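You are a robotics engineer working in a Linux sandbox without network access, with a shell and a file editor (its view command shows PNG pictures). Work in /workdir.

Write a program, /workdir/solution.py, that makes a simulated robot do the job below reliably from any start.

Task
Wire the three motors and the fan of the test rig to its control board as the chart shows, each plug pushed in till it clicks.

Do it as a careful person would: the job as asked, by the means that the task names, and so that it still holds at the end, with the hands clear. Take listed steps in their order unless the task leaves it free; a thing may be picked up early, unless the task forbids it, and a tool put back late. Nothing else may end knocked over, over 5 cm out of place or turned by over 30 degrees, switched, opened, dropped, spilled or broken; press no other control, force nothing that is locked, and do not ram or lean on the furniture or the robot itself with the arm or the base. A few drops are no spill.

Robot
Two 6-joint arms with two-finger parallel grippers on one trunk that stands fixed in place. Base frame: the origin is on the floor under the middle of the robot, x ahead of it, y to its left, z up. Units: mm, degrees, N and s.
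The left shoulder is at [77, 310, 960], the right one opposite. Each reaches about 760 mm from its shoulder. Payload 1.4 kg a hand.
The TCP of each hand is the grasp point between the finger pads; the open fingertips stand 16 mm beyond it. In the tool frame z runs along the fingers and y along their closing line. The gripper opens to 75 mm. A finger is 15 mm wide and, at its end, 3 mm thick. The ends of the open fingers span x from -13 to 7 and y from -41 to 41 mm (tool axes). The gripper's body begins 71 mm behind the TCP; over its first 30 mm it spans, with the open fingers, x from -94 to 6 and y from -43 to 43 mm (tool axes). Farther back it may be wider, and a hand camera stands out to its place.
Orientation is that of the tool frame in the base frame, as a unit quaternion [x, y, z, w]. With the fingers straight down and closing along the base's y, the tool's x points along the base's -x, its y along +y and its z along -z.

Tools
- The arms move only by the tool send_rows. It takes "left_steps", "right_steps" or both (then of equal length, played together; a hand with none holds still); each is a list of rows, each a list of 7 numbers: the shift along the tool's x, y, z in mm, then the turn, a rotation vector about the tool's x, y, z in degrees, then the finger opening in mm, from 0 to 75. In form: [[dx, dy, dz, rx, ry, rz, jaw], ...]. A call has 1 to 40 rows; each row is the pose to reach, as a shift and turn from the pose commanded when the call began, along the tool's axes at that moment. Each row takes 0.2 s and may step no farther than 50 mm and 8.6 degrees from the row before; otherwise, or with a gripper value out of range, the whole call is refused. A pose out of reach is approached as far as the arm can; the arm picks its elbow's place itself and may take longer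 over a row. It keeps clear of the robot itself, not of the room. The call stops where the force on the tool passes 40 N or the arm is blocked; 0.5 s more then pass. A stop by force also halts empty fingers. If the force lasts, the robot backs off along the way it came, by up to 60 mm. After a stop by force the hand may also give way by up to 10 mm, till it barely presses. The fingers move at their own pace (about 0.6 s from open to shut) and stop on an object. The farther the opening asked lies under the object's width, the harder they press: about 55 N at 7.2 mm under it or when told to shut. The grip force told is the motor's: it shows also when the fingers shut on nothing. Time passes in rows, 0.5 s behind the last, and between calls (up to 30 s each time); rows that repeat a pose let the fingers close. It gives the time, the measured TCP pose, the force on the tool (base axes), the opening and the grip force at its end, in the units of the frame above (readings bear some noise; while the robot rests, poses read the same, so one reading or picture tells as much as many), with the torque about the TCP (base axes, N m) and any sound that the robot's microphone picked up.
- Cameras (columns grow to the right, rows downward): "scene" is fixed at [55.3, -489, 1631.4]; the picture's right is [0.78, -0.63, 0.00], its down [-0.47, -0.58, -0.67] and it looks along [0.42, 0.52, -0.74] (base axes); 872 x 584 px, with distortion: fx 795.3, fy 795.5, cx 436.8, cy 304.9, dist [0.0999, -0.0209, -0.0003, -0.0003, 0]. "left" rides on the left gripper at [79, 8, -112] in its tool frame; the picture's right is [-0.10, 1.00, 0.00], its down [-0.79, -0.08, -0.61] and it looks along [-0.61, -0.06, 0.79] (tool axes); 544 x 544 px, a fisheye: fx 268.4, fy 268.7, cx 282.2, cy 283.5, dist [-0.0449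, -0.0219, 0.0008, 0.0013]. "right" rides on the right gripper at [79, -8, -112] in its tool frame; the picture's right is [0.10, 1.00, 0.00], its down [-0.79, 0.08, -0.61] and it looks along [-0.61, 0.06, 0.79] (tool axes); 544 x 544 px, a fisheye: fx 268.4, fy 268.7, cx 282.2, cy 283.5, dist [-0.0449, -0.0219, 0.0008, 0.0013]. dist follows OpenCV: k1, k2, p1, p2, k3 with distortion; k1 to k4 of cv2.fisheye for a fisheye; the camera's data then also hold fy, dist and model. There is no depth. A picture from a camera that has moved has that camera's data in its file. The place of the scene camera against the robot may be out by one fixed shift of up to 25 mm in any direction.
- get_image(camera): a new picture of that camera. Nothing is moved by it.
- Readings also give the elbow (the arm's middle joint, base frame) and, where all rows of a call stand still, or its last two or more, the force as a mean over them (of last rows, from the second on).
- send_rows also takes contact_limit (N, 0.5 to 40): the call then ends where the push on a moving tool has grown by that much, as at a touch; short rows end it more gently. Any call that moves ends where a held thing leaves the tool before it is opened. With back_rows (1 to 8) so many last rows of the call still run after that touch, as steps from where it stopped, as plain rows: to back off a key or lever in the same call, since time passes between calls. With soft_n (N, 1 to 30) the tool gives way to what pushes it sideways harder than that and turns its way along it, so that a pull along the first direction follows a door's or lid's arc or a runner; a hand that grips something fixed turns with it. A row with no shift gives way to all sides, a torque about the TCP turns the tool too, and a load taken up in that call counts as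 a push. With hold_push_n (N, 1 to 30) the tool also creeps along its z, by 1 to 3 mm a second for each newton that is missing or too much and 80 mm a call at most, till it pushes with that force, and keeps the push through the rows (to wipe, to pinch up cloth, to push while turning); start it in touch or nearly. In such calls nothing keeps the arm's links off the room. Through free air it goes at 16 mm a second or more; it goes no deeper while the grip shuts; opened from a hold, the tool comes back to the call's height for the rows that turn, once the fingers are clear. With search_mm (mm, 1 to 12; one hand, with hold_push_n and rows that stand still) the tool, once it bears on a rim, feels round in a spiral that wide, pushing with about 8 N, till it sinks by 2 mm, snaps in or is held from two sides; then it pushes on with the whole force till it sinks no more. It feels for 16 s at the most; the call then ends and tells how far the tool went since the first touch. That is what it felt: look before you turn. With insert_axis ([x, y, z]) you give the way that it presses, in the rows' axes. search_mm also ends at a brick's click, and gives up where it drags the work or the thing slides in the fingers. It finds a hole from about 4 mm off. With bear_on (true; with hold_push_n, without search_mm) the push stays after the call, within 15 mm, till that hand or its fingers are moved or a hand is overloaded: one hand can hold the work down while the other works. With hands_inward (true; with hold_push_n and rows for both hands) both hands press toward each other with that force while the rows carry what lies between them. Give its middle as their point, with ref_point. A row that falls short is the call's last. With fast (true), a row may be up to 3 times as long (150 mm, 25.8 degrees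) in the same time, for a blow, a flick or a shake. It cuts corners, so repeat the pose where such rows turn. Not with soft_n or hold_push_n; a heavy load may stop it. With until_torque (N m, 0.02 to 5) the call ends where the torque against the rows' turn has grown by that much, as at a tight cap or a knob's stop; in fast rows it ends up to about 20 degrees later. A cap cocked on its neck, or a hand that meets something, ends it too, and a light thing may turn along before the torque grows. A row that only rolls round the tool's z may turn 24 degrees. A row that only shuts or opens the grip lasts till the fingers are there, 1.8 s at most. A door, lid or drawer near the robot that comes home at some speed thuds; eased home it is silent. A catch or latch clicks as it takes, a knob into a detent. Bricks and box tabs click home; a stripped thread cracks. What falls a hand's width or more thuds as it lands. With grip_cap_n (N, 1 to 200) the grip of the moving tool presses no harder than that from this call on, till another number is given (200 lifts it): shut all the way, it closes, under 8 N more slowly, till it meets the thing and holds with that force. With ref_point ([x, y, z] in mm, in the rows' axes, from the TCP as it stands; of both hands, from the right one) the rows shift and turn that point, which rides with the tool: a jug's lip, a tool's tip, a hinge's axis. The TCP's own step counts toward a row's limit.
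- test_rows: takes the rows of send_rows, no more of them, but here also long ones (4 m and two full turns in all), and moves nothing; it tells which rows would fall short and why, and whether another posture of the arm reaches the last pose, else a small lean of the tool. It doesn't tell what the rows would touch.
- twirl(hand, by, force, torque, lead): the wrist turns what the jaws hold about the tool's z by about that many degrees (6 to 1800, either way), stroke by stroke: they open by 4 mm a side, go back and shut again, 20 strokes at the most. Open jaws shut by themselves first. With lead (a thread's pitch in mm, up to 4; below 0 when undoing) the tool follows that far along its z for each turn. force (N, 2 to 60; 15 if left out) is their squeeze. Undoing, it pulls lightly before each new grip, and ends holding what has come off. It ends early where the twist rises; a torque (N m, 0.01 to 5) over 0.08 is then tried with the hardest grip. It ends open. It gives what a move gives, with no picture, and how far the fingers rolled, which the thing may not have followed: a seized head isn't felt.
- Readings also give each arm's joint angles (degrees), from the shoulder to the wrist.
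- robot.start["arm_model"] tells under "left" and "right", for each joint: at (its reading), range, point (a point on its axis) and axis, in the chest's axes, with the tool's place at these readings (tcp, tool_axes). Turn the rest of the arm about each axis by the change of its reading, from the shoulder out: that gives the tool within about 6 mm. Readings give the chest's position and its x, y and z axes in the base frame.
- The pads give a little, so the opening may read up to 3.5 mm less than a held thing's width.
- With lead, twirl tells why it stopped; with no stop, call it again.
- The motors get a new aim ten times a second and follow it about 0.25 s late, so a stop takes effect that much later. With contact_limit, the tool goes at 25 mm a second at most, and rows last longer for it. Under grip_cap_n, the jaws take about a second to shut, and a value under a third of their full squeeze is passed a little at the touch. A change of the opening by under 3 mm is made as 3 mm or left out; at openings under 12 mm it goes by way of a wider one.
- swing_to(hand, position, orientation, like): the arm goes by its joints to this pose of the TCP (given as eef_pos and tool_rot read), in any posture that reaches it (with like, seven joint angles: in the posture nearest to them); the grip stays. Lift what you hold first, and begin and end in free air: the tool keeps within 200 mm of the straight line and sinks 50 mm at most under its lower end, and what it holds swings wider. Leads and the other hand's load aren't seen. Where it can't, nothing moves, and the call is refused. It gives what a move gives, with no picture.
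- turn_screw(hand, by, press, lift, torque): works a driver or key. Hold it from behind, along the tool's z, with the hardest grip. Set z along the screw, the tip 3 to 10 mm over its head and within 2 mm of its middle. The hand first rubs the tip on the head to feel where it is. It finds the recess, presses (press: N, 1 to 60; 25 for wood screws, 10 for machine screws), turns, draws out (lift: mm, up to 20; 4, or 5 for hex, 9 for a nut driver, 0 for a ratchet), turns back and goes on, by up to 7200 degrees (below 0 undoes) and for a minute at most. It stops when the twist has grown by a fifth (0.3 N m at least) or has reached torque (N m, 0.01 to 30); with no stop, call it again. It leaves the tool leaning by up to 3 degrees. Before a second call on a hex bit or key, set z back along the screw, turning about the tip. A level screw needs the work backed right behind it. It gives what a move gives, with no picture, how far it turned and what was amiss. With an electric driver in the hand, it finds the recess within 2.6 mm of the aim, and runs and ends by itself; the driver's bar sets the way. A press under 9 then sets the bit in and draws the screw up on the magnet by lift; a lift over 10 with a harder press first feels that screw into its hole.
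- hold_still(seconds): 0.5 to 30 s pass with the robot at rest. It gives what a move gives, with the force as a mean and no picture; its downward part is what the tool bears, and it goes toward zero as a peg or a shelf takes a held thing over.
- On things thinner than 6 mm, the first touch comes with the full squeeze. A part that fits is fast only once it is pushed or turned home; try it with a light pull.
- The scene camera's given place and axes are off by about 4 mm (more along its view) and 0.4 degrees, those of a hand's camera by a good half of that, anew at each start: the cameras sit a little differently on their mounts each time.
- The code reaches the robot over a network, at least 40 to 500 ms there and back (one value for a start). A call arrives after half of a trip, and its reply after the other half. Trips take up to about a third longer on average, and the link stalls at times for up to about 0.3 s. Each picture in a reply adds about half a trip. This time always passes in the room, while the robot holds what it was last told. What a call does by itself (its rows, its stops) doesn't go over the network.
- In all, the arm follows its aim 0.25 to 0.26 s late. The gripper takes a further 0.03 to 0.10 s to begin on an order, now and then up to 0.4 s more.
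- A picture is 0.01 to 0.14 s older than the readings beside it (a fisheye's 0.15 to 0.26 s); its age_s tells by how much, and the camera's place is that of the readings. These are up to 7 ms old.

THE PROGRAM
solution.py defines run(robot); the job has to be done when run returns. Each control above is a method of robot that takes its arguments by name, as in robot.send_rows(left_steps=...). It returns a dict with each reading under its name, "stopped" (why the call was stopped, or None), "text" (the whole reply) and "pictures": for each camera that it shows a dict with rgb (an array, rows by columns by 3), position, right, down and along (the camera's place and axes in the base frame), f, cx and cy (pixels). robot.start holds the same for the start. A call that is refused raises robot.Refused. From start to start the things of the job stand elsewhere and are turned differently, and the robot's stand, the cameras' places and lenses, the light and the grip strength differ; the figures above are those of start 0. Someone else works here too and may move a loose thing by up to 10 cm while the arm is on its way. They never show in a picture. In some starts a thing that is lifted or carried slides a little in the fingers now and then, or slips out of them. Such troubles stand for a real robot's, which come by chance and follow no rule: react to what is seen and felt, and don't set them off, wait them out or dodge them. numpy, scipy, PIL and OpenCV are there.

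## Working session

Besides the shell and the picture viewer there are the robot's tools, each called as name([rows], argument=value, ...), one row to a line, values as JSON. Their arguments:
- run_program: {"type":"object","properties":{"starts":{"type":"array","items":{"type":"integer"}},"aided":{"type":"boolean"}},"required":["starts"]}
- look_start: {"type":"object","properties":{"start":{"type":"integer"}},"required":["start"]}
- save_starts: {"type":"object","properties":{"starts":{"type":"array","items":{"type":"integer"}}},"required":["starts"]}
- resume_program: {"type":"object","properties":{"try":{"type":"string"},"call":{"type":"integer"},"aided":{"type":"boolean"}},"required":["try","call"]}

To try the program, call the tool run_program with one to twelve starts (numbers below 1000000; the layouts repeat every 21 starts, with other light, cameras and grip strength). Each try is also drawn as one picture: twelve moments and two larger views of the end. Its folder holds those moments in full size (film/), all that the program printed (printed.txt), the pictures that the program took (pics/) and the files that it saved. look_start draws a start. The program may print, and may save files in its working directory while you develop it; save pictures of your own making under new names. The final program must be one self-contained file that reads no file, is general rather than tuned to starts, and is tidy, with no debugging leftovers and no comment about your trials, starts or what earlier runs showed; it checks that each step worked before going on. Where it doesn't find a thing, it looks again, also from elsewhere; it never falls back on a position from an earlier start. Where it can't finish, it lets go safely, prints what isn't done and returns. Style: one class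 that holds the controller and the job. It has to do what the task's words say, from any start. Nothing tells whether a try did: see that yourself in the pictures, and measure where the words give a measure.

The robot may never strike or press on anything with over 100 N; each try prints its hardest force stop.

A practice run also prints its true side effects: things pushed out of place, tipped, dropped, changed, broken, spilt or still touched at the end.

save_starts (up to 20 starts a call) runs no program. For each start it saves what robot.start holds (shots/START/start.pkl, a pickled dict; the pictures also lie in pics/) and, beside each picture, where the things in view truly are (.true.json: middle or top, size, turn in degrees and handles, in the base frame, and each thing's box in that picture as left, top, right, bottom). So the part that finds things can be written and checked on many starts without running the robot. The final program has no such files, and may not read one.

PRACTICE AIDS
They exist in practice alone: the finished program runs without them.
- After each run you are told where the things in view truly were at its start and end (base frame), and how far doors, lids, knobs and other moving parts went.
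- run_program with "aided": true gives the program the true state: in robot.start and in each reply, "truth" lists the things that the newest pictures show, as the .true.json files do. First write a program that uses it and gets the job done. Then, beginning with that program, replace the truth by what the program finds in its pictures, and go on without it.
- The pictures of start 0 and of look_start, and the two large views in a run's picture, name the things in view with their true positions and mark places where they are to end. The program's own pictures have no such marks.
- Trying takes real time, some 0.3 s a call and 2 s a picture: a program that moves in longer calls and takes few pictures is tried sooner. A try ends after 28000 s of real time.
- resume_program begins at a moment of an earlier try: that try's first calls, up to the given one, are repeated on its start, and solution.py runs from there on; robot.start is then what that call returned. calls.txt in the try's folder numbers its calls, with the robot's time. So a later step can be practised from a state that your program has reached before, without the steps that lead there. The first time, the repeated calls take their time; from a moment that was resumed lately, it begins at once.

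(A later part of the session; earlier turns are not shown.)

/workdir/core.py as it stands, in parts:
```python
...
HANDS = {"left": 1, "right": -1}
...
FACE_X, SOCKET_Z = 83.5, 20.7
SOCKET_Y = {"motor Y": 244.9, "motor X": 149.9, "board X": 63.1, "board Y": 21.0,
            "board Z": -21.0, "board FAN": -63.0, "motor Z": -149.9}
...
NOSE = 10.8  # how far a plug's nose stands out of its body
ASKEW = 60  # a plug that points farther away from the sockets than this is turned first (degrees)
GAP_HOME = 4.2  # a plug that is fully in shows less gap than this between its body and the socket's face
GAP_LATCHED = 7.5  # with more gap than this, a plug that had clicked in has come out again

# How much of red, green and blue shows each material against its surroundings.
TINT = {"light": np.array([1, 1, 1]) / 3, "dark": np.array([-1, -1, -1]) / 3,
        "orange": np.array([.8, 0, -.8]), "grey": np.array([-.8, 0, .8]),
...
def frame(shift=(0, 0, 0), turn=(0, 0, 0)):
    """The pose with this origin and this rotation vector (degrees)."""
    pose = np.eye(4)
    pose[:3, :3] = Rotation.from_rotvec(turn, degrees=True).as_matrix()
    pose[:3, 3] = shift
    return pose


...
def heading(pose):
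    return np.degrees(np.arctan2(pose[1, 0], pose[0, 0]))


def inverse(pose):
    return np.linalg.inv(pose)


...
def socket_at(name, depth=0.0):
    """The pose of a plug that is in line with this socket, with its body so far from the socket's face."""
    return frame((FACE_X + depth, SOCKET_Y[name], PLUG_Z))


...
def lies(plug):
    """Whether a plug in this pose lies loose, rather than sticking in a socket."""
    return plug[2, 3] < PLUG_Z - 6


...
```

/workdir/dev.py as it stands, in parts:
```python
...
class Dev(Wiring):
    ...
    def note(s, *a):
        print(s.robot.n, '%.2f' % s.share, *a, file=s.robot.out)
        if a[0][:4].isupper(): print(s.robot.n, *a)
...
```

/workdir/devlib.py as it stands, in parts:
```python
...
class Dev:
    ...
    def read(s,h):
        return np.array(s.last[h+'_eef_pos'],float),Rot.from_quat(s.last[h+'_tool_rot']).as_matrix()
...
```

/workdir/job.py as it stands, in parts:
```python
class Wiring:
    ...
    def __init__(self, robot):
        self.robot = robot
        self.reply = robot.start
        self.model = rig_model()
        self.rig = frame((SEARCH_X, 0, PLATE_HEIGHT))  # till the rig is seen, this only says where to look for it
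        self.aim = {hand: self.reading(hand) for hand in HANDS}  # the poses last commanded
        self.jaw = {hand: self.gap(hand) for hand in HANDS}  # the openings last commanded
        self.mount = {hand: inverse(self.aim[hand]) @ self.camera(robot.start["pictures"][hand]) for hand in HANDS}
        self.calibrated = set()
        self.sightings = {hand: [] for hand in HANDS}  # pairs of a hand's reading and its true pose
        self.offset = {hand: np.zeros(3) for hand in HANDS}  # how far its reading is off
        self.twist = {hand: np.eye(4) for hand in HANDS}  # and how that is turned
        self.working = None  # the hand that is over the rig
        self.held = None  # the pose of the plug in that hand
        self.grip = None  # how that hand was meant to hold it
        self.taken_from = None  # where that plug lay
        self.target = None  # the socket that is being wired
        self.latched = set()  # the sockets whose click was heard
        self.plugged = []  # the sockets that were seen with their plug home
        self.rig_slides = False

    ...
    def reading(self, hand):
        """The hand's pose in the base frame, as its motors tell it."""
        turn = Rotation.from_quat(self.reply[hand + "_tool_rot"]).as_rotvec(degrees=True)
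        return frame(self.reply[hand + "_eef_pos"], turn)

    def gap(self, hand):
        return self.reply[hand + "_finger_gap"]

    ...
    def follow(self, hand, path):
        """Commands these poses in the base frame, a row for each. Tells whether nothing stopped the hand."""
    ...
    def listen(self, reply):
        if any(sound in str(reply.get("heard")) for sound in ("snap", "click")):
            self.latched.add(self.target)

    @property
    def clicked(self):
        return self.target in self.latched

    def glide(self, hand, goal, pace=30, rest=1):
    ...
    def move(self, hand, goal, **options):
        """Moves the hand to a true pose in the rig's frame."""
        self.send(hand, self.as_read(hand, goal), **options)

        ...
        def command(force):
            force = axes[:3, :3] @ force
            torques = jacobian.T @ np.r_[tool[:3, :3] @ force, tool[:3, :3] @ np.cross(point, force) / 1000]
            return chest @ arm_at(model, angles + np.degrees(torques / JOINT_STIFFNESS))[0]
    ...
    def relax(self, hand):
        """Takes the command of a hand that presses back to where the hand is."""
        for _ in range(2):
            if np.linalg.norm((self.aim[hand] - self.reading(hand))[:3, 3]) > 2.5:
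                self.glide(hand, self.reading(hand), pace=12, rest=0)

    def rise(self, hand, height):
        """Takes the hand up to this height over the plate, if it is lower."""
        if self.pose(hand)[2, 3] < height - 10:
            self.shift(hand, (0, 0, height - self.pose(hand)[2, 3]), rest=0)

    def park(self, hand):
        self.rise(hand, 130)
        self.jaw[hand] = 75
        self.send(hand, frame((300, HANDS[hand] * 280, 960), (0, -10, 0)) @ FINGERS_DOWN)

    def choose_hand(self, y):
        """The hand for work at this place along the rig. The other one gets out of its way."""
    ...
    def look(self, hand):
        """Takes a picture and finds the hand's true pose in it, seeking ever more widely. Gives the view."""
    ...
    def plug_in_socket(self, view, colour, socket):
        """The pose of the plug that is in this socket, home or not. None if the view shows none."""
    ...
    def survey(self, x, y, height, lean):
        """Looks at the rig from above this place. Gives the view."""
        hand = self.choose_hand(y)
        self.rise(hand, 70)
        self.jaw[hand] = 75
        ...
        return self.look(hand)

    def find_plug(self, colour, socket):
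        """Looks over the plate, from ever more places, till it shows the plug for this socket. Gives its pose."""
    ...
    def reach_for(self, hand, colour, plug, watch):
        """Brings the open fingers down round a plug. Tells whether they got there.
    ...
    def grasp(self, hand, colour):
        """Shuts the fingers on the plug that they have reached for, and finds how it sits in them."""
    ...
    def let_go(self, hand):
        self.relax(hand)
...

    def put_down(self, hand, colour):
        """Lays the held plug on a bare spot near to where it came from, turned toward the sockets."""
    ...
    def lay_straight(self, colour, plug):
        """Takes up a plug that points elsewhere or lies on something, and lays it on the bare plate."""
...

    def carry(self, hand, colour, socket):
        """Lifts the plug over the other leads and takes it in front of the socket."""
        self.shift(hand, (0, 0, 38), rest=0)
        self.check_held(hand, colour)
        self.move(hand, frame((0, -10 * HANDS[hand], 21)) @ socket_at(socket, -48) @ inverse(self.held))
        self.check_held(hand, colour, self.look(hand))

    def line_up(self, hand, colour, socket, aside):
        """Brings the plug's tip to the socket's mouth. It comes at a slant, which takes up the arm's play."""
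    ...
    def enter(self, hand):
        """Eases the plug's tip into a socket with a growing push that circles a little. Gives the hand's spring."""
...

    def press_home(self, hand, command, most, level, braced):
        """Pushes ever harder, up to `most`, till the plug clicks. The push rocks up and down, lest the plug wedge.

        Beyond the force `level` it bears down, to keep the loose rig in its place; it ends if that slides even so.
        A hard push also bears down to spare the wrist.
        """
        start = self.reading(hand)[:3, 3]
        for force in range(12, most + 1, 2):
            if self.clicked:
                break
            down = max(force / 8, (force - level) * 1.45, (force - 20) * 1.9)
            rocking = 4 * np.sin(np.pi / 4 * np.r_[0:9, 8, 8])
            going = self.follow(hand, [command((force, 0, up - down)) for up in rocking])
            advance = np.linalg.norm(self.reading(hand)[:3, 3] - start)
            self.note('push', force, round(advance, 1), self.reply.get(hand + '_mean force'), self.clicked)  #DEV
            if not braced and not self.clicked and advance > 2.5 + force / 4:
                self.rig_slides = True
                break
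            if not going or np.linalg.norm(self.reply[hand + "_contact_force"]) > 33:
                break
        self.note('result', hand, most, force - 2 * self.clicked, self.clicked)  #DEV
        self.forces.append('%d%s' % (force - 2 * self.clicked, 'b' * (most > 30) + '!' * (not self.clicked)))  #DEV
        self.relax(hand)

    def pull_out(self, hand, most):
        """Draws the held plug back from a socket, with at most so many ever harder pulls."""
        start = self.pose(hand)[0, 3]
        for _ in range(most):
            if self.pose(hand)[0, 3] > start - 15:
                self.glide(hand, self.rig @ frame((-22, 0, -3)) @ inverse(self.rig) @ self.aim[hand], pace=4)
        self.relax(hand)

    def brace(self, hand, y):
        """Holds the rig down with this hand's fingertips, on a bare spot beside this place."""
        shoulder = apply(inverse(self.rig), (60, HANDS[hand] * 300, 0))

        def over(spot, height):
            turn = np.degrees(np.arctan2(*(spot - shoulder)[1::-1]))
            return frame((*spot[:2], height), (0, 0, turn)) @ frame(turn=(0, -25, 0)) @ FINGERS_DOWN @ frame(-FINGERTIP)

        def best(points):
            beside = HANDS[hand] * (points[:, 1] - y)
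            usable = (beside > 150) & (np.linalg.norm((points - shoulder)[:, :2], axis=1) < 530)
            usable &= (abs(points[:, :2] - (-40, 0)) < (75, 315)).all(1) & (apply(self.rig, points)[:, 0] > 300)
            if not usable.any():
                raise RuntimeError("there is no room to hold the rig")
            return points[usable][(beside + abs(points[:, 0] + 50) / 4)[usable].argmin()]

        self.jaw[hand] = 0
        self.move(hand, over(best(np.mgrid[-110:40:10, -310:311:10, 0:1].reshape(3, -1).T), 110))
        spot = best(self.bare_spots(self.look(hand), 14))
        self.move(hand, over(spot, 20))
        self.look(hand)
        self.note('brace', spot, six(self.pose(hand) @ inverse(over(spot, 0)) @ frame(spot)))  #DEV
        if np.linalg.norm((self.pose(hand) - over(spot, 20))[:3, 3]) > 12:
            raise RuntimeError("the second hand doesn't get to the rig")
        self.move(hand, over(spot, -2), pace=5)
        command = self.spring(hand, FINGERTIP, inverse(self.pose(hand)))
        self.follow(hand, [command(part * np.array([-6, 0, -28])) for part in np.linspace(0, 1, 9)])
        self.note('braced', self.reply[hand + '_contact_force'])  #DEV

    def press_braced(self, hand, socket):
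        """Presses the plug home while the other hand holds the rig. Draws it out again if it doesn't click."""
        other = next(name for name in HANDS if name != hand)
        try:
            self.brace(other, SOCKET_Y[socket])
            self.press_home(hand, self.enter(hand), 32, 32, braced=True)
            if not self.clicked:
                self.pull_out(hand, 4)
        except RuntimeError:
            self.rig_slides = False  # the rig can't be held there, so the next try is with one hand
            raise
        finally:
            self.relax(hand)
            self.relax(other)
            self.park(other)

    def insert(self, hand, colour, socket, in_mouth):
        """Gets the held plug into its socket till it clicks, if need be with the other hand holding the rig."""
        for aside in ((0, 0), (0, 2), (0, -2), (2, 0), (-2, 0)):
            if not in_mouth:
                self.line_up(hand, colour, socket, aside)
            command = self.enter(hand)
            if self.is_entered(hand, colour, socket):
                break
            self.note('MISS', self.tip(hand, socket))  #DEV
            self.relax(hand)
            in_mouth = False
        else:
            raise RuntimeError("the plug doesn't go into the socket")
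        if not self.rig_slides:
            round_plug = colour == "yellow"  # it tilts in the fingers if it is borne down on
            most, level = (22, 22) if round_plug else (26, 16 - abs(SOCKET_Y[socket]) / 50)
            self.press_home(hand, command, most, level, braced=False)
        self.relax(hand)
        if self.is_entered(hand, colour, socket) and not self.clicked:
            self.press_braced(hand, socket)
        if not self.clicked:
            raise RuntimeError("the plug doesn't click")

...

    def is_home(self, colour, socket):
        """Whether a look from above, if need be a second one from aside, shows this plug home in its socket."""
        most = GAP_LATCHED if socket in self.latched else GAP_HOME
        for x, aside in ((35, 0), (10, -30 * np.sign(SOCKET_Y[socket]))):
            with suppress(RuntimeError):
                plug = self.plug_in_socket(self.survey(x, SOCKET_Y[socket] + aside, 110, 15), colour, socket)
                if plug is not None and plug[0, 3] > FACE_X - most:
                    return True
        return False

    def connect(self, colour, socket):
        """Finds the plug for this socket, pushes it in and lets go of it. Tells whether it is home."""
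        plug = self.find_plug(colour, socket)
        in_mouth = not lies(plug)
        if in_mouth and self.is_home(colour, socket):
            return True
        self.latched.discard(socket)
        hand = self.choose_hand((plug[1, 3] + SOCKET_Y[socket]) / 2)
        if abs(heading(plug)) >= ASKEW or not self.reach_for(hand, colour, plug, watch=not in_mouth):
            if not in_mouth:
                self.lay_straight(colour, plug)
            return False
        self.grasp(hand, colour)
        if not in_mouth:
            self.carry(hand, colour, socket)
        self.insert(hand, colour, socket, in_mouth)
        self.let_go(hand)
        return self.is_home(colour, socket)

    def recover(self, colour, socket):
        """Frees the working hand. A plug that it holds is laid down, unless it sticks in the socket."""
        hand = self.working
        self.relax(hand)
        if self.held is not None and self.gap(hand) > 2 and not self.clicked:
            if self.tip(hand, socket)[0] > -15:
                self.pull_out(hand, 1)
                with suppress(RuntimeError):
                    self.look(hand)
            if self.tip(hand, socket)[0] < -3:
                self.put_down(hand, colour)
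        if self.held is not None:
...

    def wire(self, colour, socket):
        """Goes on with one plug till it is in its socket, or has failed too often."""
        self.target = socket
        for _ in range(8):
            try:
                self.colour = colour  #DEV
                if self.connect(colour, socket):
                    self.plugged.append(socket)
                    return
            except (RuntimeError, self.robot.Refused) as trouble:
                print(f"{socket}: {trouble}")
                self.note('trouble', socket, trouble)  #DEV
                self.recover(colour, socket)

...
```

```bash
cd /workdir; cat ed.py; python - <<'E'
import re
def sub(f, a, b):
    t=open(f).read(); assert t.count(a)==1, (a, t.count(a)); open(f,'w').write(t.replace(a,b))
def between(f, a, b, new):
    t=open(f).read(); i=t.index(a); j=t.index(b,i); open(f,'w').write(t[:i]+new+t[j:])
between('core.py','GAP_HOME = 4.2','\n# How much of red','GAP_HOME = 6.5  # a plug that has clicked in shows less gap than this between its body and the socket\'s face\n')
J='job.py'
sub(J,'''        self.latched = set()  # the sockets whose click was heard
''','''        self.clicked = False  # whether a click was heard since its plug was last taken
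        self.latched = set()  # the sockets whose plug has clicked in
''')
sub(J,'''            self.latched.add(self.target)

    @property
    def clicked(self):
        return self.target in self.latched
''','''            self.clicked = True
            self.latched.add(self.target)
''')
sub(J,'''    def carry(self, hand, colour, socket):''','''    def in_line(self, hand, socket, way=(0, 0, 0)):
        """The hand's pose that has the held plug parallel to its socket, with its tip moved by so much."""
        return frame(self.tip(hand, socket) + way) @ socket_at(socket, -NOSE) @ inverse(self.held)

    def rock(self, hand, command):
        """Goes to this command and rocks the held plug up and down about its tip, which keeps it from wedging."""
        tip = self.held @ frame((NOSE, 0, 0))
        tilts = 3 * np.sin(np.pi / 6 * np.r_[1:13, 12, 12])
        return self.follow(hand, [command @ tip @ frame(turn=(0, tilt, 0)) @ inverse(tip) for tilt in tilts])

    def carry(self, hand, colour, socket):''')
between(J,'    def press_home(','    def brace(','''    def press_home(self, hand, command, most, level, braced):
        """Pushes ever harder, up to `most`, till the plug clicks.

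        Beyond the force `level` it bears down, to keep the loose rig in its place; it ends if that slides even so.
        A hard push also bears down to spare the wrist.
        """
        start = self.reading(hand)[:3, 3]
        for force in range(12, most + 1, 2):
            if self.clicked:
                break
            down = max(force / 8, (force - level) * 1.45, (force - 20) * 1.9)
            going = self.rock(hand, command((force, 0, -down)))
            advance = np.linalg.norm(self.reading(hand)[:3, 3] - start)
            self.note('push', force, round(advance, 1), self.reply.get(hand + '_mean force'), self.clicked)  #DEV
            if not braced and not self.clicked and advance > 2.5 + force / 4:
                self.rig_slides = True
                break
            if not going or np.linalg.norm(self.reply[hand + "_contact_force"]) > 33:
                break
        self.note('result', hand, most, force - 2 * (self.clicked and force < most), self.clicked)  #DEV
        self.forces.append('%d%s' % (force - 2 * (self.clicked and force < most), 'b' * (most > 30) + '!' * (not self.clicked)))  #DEV
        self.relax(hand)

    def pull_out(self, hand, socket):
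        """Draws the held plug away from a socket, too gently to drag the rig. Tells whether it has come free."""
        for pulls_left in (2, 1, 0):
            with suppress(RuntimeError):
                self.look(hand)
            self.note('PULL', pulls_left, self.tip(hand, socket), self.reply[hand + '_contact_force'])  #DEV
            if np.linalg.norm(self.tip(hand, socket)) > 14:
                return True
            if pulls_left:
                self.move(hand, self.in_line(hand, socket, (-18, 0, -2)), pace=4, rest=0)
                self.rock(hand, self.aim[hand])
                self.note('pulled', self.reply[hand + '_contact_force'])  #DEV
                self.relax(hand)
        return False

''')
between(J,'    def press_braced(','    def insert(','''    def press_braced(self, hand, socket):
        """Sets the plug straight in its socket and presses it home while the other hand holds the rig."""
        other = next(name for name in HANDS if name != hand)
        try:
            self.brace(other, SOCKET_Y[socket])
            self.look(hand)
            self.move(hand, self.in_line(hand, socket), pace=1, rest=2)
            self.press_home(hand, self.enter(hand), 32, 32, braced=True)
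        except RuntimeError:
            self.rig_slides = False  # the rig can't be held there, so the next try is with one hand
            raise
        finally:
            self.relax(hand)
            self.relax(other)
            self.park(other)

''')
sub(J,'''            round_plug = colour == "yellow"  # it tilts in the fingers if it is borne down on
            most, level = (22, 22) if round_plug else (26, 16 - abs(SOCKET_Y[socket]) / 50)
            self.press_home(hand, command, most, level, braced=False)
''','''            round_plug = colour == "yellow"  # it tilts in the fingers if it is borne down on
            self.press_home(hand, command, 22, 22 if round_plug else 16 - abs(SOCKET_Y[socket]) / 50, braced=False)
''')
between(J,'    def is_home(','    def wire(','''    def is_home(self, colour, socket):
        """Whether this plug has clicked and a look from above, or else one from aside, shows it still home."""
        if socket not in self.latched:
            return False
        for x, aside in ((35, 0), (10, -30 * np.sign(SOCKET_Y[socket]))):
            with suppress(RuntimeError):
                plug = self.plug_in_socket(self.survey(x, SOCKET_Y[socket] + aside, 110, 15), colour, socket)
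                if plug is not None and plug[0, 3] > FACE_X - GAP_HOME:
                    return True
        return False

    def connect(self, colour, socket):
        """Finds the plug for this socket, pushes it in and lets go of it. Tells whether it is home."""
        self.target, self.clicked = socket, False
        plug = self.find_plug(colour, socket)
        in_mouth = not lies(plug)
        if not in_mouth:
            self.latched.discard(socket)
        elif self.is_home(colour, socket):
            return True
        hand = self.choose_hand((plug[1, 3] + SOCKET_Y[socket]) / 2)
        if abs(heading(plug)) >= ASKEW or not self.reach_for(hand, colour, plug, watch=not in_mouth):
            if not in_mouth:
                self.lay_straight(colour, plug)
            return False
        self.grasp(hand, colour)
        if not in_mouth:
            self.carry(hand, colour, socket)
        self.insert(hand, colour, socket, in_mouth)
        self.let_go(hand)
        return self.is_home(colour, socket)

    def recover(self, colour, socket):
        """Frees the working hand. A plug that it holds is laid down, unless it sticks in the socket."""
        hand = self.working
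        self.relax(hand)
        if self.held is not None and self.gap(hand) > 2 and not self.clicked and self.pull_out(hand, socket):
            self.put_down(hand, colour)
        if self.held is not None:
            self.let_go(hand)
        self.rise(hand, 90)

''')
sub(J,'''        self.target = socket
        for _ in range(8):''','''        for _ in range(8):''')
E
diff job_v2.py job.py | head -5; python build.py; cat core.py job.py dev.py > solution.py; cat drop.py askew.py
```

```text
class Ed:
    def __init__(s, f): s.f = f; s.t = open(f).read()
    def sub(s, old, new):
        assert s.t.count(old) == 1, (s.t.count(old), old)
        s.t = s.t.replace(old, new)
    def cut(s, a, b, new):
        assert s.t.count(a) == 1, (s.t.count(a), a)
        i = s.t.index(a); k = s.t.index(b, i)
        s.t = s.t[:i] + new + s.t[k:]
    def save(s): open(s.f, 'w').write(s.t)
26c26,27
<         self.latched = set()  # the sockets whose click was heard
---
>         self.clicked = False  # whether a click was heard since its plug was last taken
>         self.latched = set()  # the sockets whose plug has clicked in
unused def __init__
1038 lines

# ---- fault injection ----
_Dev = Dev
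class Dev(_Dev):
    done = set(); rng = None
    def drop(s, hand):
        s.set_jaw(hand, 30); s.set_jaw(hand, 0); s.note('DROP at', six(s.pose(hand) @ s.held)[:3])
    def carry(s, hand, colour, socket):
        if s.rng is None: s.rng = np.random.default_rng(int(abs(s.robot.start['left_eef_pos'][0]) * 1000))
        if socket not in s.done:
            s.done.add(socket)
            u = s.rng.uniform(0.1, .9) if socket in ("board Y", "board FAN") else s.rng.uniform(0, 1.6)
            s.shift(hand, (0, 0, 38), rest=0)
            goal = frame((0, -10 * HANDS[hand], 21)) @ socket_at(socket, -48) @ inverse(s.held)
            way = inverse(s.pose(hand)) @ goal; k = min(u, 1)
            s.move(hand, s.pose(hand) @ frame(k * way[:3, 3], k * turn_of(way)))
            if u > 1:
                s.move(hand, socket_at(socket, -NOSE - s.rng.uniform(4, 26)) @ inverse(s.held), pace=8)
            s.drop(hand); s.check_held(hand, colour)
        _Dev.carry(s, hand, colour, socket)

# ---- fault injection: plugs laid down askew and elsewhere ----
_Dev = Dev
class Dev(_Dev):
    done = set(); rng = None
    def connect(s, colour, socket):
        if s.rng is None: s.rng = np.random.default_rng(int(abs(s.robot.start['left_eef_pos'][0]) * 1000))
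        if socket not in s.done and socket in ('motor X', 'board Y', 'motor Z', 'board FAN'):
            s.done.add(socket)
            plug = s.find_plug(colour, socket)
            hand = s.choose_hand(plug[1, 3])
            grip = grip_for(colour, 90); s.rise(hand, 90); s.jaw[hand] = 26
            for above in (60, 20, 8, 0, 0): s.move(hand, frame((0, 0, above)) @ plug @ grip, pace=30 if above > 50 else 8); s.look(hand)
            s.set_jaw(hand, 0)
            s.shift(hand, (0, 0, 30), rest=0)
            way = s.rng.choice([-1, 1]); yaw = way * s.rng.uniform(70, 120)
            x, y = np.clip(plug[:2, 3] + (s.rng.uniform(-60, 0), way * s.rng.uniform(30, 80)), (-50, -300), (30, 300))
            s.note('ASKEW', socket, round(x), round(y), round(yaw))
            for above, pace in ((30, 15), (2, 5)):
                s.move(hand, frame((0, 0, above)) @ lying_at(colour, x, y, yaw) @ grip, pace=pace)
            s.let_go(hand)
        return _Dev.connect(s, colour, socket)
```

run_program(starts=[45,46,41,43,49,50,51,52])

```text
start 45: the program ran to its end; ended at 368 s after 273 calls; force stops 0; side effects: none; picture: runs/037_start45/film.png
truly, at the start (base frame, mm): green lead middle [301.0, 95.0, 757.0]; green plug middle [398.0, 145.0, 760.0], turned -90.0 degrees; green plug middle [398.0, 45.0, 760.0], turned -90.0 degrees; red lead middle [301.0, -60.0, 757.0]; red plug middle [397.0, -10.0, 760.0], turned -90.0 degrees; red plug middle [397.0, -110.0, 760.0], turned -90.0 degrees; blue lead middle [301.0, -215.0, 757.0]; blue plug middle [397.0, -165.0, 760.0], turned -90.0 degrees; blue plug middle [397.0, -265.0, 760.0], turned -90.0 degrees; fan lead middle [339.0, -400.0, 756.0]; yellow plug middle [398.0, -340.0,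 761.0], turned -90.0 degrees; test rig middle [384.0, -140.0, 782.0], turned -90.0 degrees; wiring chart middle [650.0, -176.0, 873.0], turned -89.0 degrees
truly, at the end (base frame, mm): green lead middle [377.0, -8.0, 769.0]; green plug middle [458.0, 104.0, 776.0], turned -87.0 degrees; green plug middle [457.0, -119.0, 776.0], turned -92.0 degrees; red lead middle [361.0, -34.0, 764.0]; red plug middle [457.0, 10.0, 776.0], turned -91.0 degrees; red plug middle [458.0, -77.0, 776.0], turned -89.0 degrees; blue lead middle [363.0, -226.0, 764.0]; blue plug middle [458.0, -161.0, 776.0], turned -89.0 degrees; blue plug middle [457.0, -290.0, 776.0], turned -91.0 degrees; fan lead middle [371.0, -312.0, 760.0]; yellow plug middle [458.0, -203.0, 776.0], turned -90.0 degrees; test rig middle [385.0, -140.0, 782.0], turned -90.0 degrees; wiring chart middle [650.0, -176.0, 873.0], turned -89.0 degrees
14 18 18 14 16 12 12

start 46: the program ran to its end; ended at 343 s after 278 calls; force stops 0; side effects: none; picture: runs/037_start46/film.png
truly, at the start (base frame, mm): green lead middle [328.0, 237.0, 757.0]; green plug middle [423.0, 291.0, 760.0], turned -88.0 degrees; green plug middle [426.0, 191.0, 760.0], turned -88.0 degrees; red lead middle [333.0, 82.0, 757.0]; red plug middle [428.0, 136.0, 760.0], turned -88.0 degrees; red plug middle [431.0, 36.0, 760.0], turned -88.0 degrees; blue lead middle [338.0, -72.0, 757.0]; blue plug middle [433.0, -19.0, 760.0], turned -88.0 degrees; blue plug middle [436.0, -119.0, 760.0], turned -88.0 degrees; fan lead middle [383.0, -256.0, 756.0]; yellow plug middle [439.0, -194.0, 761.0], turned -88.0 degrees; test rig middle [419.0, 5.0, 782.0], turned -88.0 degrees; wiring chart middle [701.0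, -17.0, 873.0], turned -91.0 degrees
truly, at the end (base frame, mm): green lead middle [407.0, 138.0, 768.0]; green plug middle [484.0, 252.0, 776.0], turned -85.0 degrees; green plug middle [491.0, 29.0, 776.0], turned -91.0 degrees; red lead middle [392.0, 112.0, 763.0]; red plug middle [487.0, 158.0, 776.0], turned -90.0 degrees; red plug middle [490.0, 71.0, 776.0], turned -87.0 degrees; blue lead middle [401.0, -81.0, 764.0]; blue plug middle [493.0, -13.0, 776.0], turned -87.0 degrees; blue plug middle [497.0, -142.0, 776.0], turned -89.0 degrees; fan lead middle [412.0, -167.0, 760.0]; yellow plug middle [495.0, -55.0, 776.0], turned -88.0 degrees; test rig middle [420.0, 5.0, 782.0], turned -88.0 degrees
22 22 12 16 14 14 18

start 41: the program ran to its end; ended at 420 s after 286 calls; force stops 0; side effects: none; picture: runs/037_start41/film.png
truly, at the start (base frame, mm): green lead middle [351.0, 145.0, 757.0]; green plug middle [448.0, 195.0, 760.0], turned -90.0 degrees; green plug middle [448.0, 95.0, 760.0], turned -90.0 degrees; red lead middle [351.0, -10.0, 757.0]; red plug middle [448.0, 40.0, 760.0], turned -90.0 degrees; red plug middle [447.0, -60.0, 760.0], turned -90.0 degrees; blue lead middle [351.0, -165.0, 757.0]; blue plug middle [447.0, -115.0, 760.0], turned -90.0 degrees; blue plug middle [447.0, -215.0, 760.0], turned -90.0 degrees; fan lead middle [389.0, -350.0, 756.0]; yellow plug middle [448.0, -290.0, 761.0], turned -90.0 degrees; test rig middle [434.0, -90.0, 782.0], turned -90.0 degrees; wiring chart middle [696.0, -115.0, 873.0], turned -90.0 degrees
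truly, at the end (base frame, mm): green lead middle [427.0, 43.0, 768.0]; green plug middle [508.0, 154.0, 776.0], turned -87.0 degrees; green plug middle [507.0, -69.0, 776.0], turned -93.0 degrees; red lead middle [411.0, 17.0, 763.0]; red plug middle [507.0, 60.0, 776.0], turned -92.0 degrees; red plug middle [507.0, -28.0, 776.0], turned -89.0 degrees; blue lead middle [412.0, -176.0, 764.0]; blue plug middle [507.0, -112.0, 776.0], turned -88.0 degrees; blue plug middle [507.0, -240.0, 776.0], turned -91.0 degrees; fan lead middle [421.0, -263.0, 760.0]; yellow plug middle [508.0, -153.0, 776.0], turned -90.0 degrees; test rig middle [435.0, -90.0, 782.0], turned -90.0 degrees; wiring chart middle [696.0, -115.0, 873.0], turned -90.0 degrees
18 18 22 18 14 12 12

start 43: the program ran to its end; ended at 369 s after 267 calls; force stops 0; side effects: none; picture: runs/037_start43/film.png
truly, at the start (base frame, mm): green lead middle [329.0, 246.0, 757.0]; green plug middle [424.0, 298.0, 760.0], turned -88.0 degrees; green plug middle [427.0, 198.0, 760.0], turned -88.0 degrees; red lead middle [333.0, 90.0, 757.0]; red plug middle [428.0, 143.0, 760.0], turned -88.0 degrees; red plug middle [431.0, 43.0, 760.0], turned -88.0 degrees; blue lead middle [337.0, -64.0, 757.0]; blue plug middle [433.0, -12.0, 760.0], turned -88.0 degrees; blue plug middle [435.0, -112.0, 760.0], turned -88.0 degrees; fan lead middle [381.0, -248.0, 756.0]; yellow plug middle [437.0, -187.0, 761.0], turned -89.0 degrees; test rig middle [419.0, 13.0, 782.0], turned -88.0 degrees; wiring chart middle [703.0, -30.0, 873.0], turned -89.0 degrees
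truly, at the end (base frame, mm): green lead middle [407.0, 145.0, 768.0]; green plug middle [485.0, 259.0, 776.0], turned -85.0 degrees; green plug middle [491.0, 36.0, 776.0], turned -92.0 degrees; red lead middle [392.0, 120.0, 763.0]; red plug middle [488.0, 165.0, 776.0], turned -91.0 degrees; red plug middle [490.0, 78.0, 776.0], turned -87.0 degrees; blue lead middle [400.0, -73.0, 764.0]; blue plug middle [492.0, -6.0, 776.0], turned -88.0 degrees; blue plug middle [496.0, -135.0, 776.0], turned -89.0 degrees; fan lead middle [410.0, -159.0, 760.0]; yellow plug middle [494.0, -48.0, 776.0], turned -89.0 degrees; test rig middle [419.0, 13.0, 782.0], turned -88.0 degrees
12 16 12 14 12 14 16

start 49: the program ran to its end; ended at 337 s after 277 calls; force stops 0; side effects: none; picture: runs/037_start49/film.png
truly, at the start (base frame, mm): green lead middle [301.0, 195.0, 757.0]; green plug middle [398.0, 245.0, 760.0], turned -90.0 degrees; green plug middle [398.0, 145.0, 760.0], turned -90.0 degrees; red lead middle [301.0, 40.0, 757.0]; red plug middle [398.0, 90.0, 760.0], turned -90.0 degrees; red plug middle [397.0, -10.0, 760.0], turned -90.0 degrees; blue lead middle [301.0, -115.0, 757.0]; blue plug middle [397.0, -65.0, 760.0], turned -90.0 degrees; blue plug middle [397.0, -165.0, 760.0], turned -90.0 degrees; fan lead middle [339.0, -300.0, 756.0]; yellow plug middle [398.0, -240.0, 761.0], turned -90.0 degrees; test rig middle [384.0, -40.0, 782.0], turned -90.0 degrees; wiring chart middle [640.0, -80.0, 873.0], turned -90.0 degrees
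truly, at the end (base frame, mm): green lead middle [377.0, 93.0, 769.0]; green plug middle [457.0, 204.0, 776.0], turned -87.0 degrees; green plug middle [457.0, -19.0, 776.0], turned -92.0 degrees; red lead middle [361.0, 67.0, 764.0]; red plug middle [458.0, 110.0, 776.0], turned -91.0 degrees; red plug middle [458.0, 23.0, 776.0], turned -89.0 degrees; blue lead middle [363.0, -125.0, 764.0]; blue plug middle [458.0, -61.0, 776.0], turned -89.0 degrees; blue plug middle [456.0, -190.0, 776.0], turned -91.0 degrees; fan lead middle [371.0, -213.0, 760.0]; yellow plug middle [458.0, -103.0, 776.0], turned -90.0 degrees; test rig middle [385.0, -40.0, 782.0], turned -90.0 degrees; wiring chart middle [640.0, -80.0, 873.0], turned -90.0 degrees
12 16 12 18 18 14 18

start 50: the program ran to its end; ended at 378 s after 271 calls; force stops 0; side effects: none; picture: runs/037_start50/film.png
truly, at the start (base frame, mm): green lead middle [379.0, 286.0, 757.0]; green plug middle [476.0, 336.0, 760.0], turned -90.0 degrees; green plug middle [476.0, 236.0, 760.0], turned -90.0 degrees; red lead middle [380.0, 131.0, 757.0]; red plug middle [477.0, 181.0, 760.0], turned -90.0 degrees; red plug middle [477.0, 81.0, 760.0], turned -90.0 degrees; blue lead middle [382.0, -24.0, 757.0]; blue plug middle [478.0, 26.0, 760.0], turned -90.0 degrees; blue plug middle [479.0, -74.0, 760.0], turned -90.0 degrees; fan lead middle [421.0, -209.0, 756.0]; yellow plug middle [479.0, -149.0, 761.0], turned -90.0 degrees
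truly, at the end (base frame, mm): green lead middle [456.0, 184.0, 769.0]; green plug middle [536.0, 296.0, 776.0], turned -87.0 degrees; green plug middle [537.0, 73.0, 776.0], turned -92.0 degrees; red lead middle [440.0, 158.0, 764.0]; red plug middle [537.0, 202.0, 776.0], turned -90.0 degrees; red plug middle [537.0, 114.0, 776.0], turned -89.0 degrees; blue lead middle [444.0, -34.0, 764.0]; blue plug middle [538.0, 30.0, 776.0], turned -89.0 degrees; blue plug middle [539.0, -98.0, 776.0], turned -90.0 degrees; fan lead middle [452.0, -122.0, 760.0]; yellow plug middle [538.0, -11.0, 775.0], turned -89.0 degrees; test rig middle [465.0, 51.0, 782.0], turned -90.0 degrees
14 16 14 14 14 12 12

start 51: the program ran to its end; ended at 383 s after 267 calls; force stops 0; side effects: none; picture: runs/037_start51/film.png
truly, at the start (base frame, mm): green lead middle [327.0, 85.0, 757.0]; green plug middle [422.0, 137.0, 760.0], turned -89.0 degrees; green plug middle [425.0, 37.0, 760.0], turned -89.0 degrees; red lead middle [331.0, -71.0, 757.0]; red plug middle [426.0, -18.0, 760.0], turned -89.0 degrees; red plug middle [429.0, -118.0, 760.0], turned -89.0 degrees; blue lead middle [335.0, -225.0, 757.0]; blue plug middle [430.0, -173.0, 760.0], turned -89.0 degrees; blue plug middle [433.0, -273.0, 760.0], turned -89.0 degrees; fan lead middle [378.0, -409.0, 756.0]; yellow plug middle [435.0, -348.0, 761.0], turned -89.0 degrees; test rig middle [417.0, -148.0, 782.0], turned -89.0 degrees; wiring chart middle [700.0, -176.0, 873.0], turned -91.0 degrees
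truly, at the end (base frame, mm): green lead middle [405.0, -16.0, 769.0]; green plug middle [483.0, 98.0, 776.0], turned -86.0 degrees; green plug middle [489.0, -125.0, 776.0], turned -91.0 degrees; red lead middle [390.0, -41.0, 764.0]; red plug middle [486.0, 4.0, 776.0], turned -89.0 degrees; red plug middle [488.0, -83.0, 776.0], turned -88.0 degrees; blue lead middle [397.0, -235.0, 764.0]; blue plug middle [489.0, -168.0, 776.0], turned -87.0 degrees; blue plug middle [493.0, -296.0, 776.0], turned -89.0 degrees; fan lead middle [407.0, -321.0, 760.0]; yellow plug middle [491.0, -210.0, 776.0], turned -88.0 degrees; test rig middle [417.0, -148.0, 782.0], turned -89.0 degrees; wiring chart middle [700.0, -176.0, 873.0], turned -91.0 degrees
14 14 14 12 14 12 14

start 52: the program ran to its end; ended at 465 s after 282 calls; force stops 0; side effects: none; picture: runs/037_start52/film.png
truly, at the start (base frame, mm): green lead middle [336.0, 45.0, 757.0]; green plug middle [435.0, 92.0, 760.0], turned -92.0 degrees; green plug middle [431.0, -8.0, 760.0], turned -92.0 degrees; red lead middle [331.0, -110.0, 757.0]; red plug middle [430.0, -63.0, 760.0], turned -92.0 degrees; red plug middle [427.0, -163.0, 760.0], turned -92.0 degrees; blue lead middle [327.0, -264.0, 757.0]; blue plug middle [425.0, -218.0, 760.0], turned -92.0 degrees; blue plug middle [422.0, -318.0, 760.0], turned -92.0 degrees; fan lead middle [360.0, -450.0, 756.0]; yellow plug middle [420.0, -393.0, 761.0], turned -92.0 degrees; test rig middle [413.0, -192.0, 782.0], turned -92.0 degrees; wiring chart middle [690.0, -230.0, 873.0], turned -90.0 degrees
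truly, at the end (base frame, mm): green lead middle [408.0, -60.0, 768.0]; green plug middle [493.0, 50.0, 776.0], turned -88.0 degrees; green plug middle [486.0, -173.0, 776.0], turned -95.0 degrees; red lead middle [393.0, -84.0, 763.0]; red plug middle [491.0, -44.0, 776.0], turned -93.0 degrees; red plug middle [488.0, -131.0, 776.0], turned -91.0 degrees; blue lead middle [389.0, -277.0, 764.0]; blue plug middle [485.0, -215.0, 776.0], turned -91.0 degrees; blue plug middle [481.0, -344.0, 776.0], turned -93.0 degrees; fan lead middle [394.0, -363.0, 760.0]; yellow plug middle [484.0, -257.0, 776.0], turned -92.0 degrees; test rig middle [413.0, -192.0, 782.0], turned -92.0 degrees; wiring chart middle [690.0, -230.0, 873.0], turned -90.0 degrees
14 18 22 16 18 18 18
```

```bash
cd /workdir; python st.py 037 | cut -c1-190; cat > wedge.py <<'E'

# ---- fault injection: always braced; some plugs are first cocked in the mouth and given up ----
_Dev = Dev
class Dev(_Dev):
    done = set(); rng = None
    def insert(s, hand, colour, socket, in_mouth):
        if s.rng is None: s.rng = np.random.default_rng(int(abs(s.robot.start['left_eef_pos'][0]) * 1000))
        s.rig_slides = True
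        if socket not in s.done and (socket == 'motor Y' or s.rng.random() < .4):
            s.done.add(socket)
            s.line_up(hand, colour, socket, (0, 0)); c = s.enter(hand)
            tip = s.held @ frame((NOSE, 0, 0)); turn = (0, s.rng.choice([-4, -4, 4]), s.rng.uniform(-2, 2))
            s.follow(hand, [c((10 + 8 * k, 0, -1 - 12 * k)) @ tip @ frame(turn=np.array(turn) * min(1, 2 * k)) @ inverse(tip) for k in np.linspace(0, 1, 16)])
            s.note('WEDGE', socket, np.array(turn), s.clicked)
            raise RuntimeError('injected')
        s.done.add(socket)
        _Dev.insert(s, hand, colour, socket, in_mouth)
E
cat core.py job.py dev.py wedge.py > solution.py
```

```text
calib share   n=16 med 0.97 worst ['0.84 45:4', '0.86 51:4', '0.89 52:4', '0.91 41:4', '0.95 43:3']
rig share     n=1402 med 0.87 worst ['0.68 51:231', '0.68 51:231', '0.69 51:226', '0.69 51:226', '0.70 49:119']
empty share   n=56 med -0.00 worst ['-0.40 50:187', '-0.36 49:189', '-0.35 51:182', '-0.34 43:180', '-0.34 45:189']
blob share    n=80 med 0.85 worst ['0.55 51:147', '0.56 51:113', '0.59 49:6', '0.61 43:180', '0.63 41:125']
blob area     n=80 med 464.00 worst ['391.00 49:224', '395.00 46:225', '400.00 43:215', '403.00 51:216', '406.00 41:236']
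down share    n=226 med 0.95 worst ['0.78 49:80', '0.78 49:82', '0.80 46:227', '0.80 51:43', '0.81 51:224']
gap           n=56 med -0.10 worst ['-0.60 41:246', '-0.30 46:126', '-0.30 46:54', '-0.20 43:120', '-0.20 43:16']
grip          n=56 med 55.00 worst ['49.40 41:16', '50.00 41:177', '50.00 41:246', '50.00 41:94', '50.30 41:212']
held |z|      n=336 med -0.10 worst ['-0.80 51:226', '-0.70 46:54', '-0.60 41:180', '-0.60 41:55', '-0.60 49:162']
held share    n=336 med 0.86 worst ['0.40 43:201', '0.48 51:160', '0.51 49:134', '0.51 51:126', '0.51 51:203']
entered tip   n=56 med 2.30 worst ['1.00 51:206', '1.10 52:103', '1.20 45:103', '1.20 52:216', '1.30 46:214']
entered off   n=56 med -0.51 worst ['-0.98 41:30', '-0.90 45:247', '-0.82 41:191', '-0.82 49:30', '-0.81 43:239']
seated tip    n=56 med 7.80 worst ['5.80 49:218', '5.90 52:111', '6.30 41:230', '6.50 46:110', '6.60 51:210']
socket depth  n=112 med -2.60 worst ['-3.80 51:145', '-3.60 41:41', '-3.60 46:266', '-3.60 52:115', '-3.40 41:165']
socket share  n=112 med 0.92 worst ['0.68 41:276', '0.69 51:257', '0.70 51:145', '0.72 46:270', '0.72 52:272']
```

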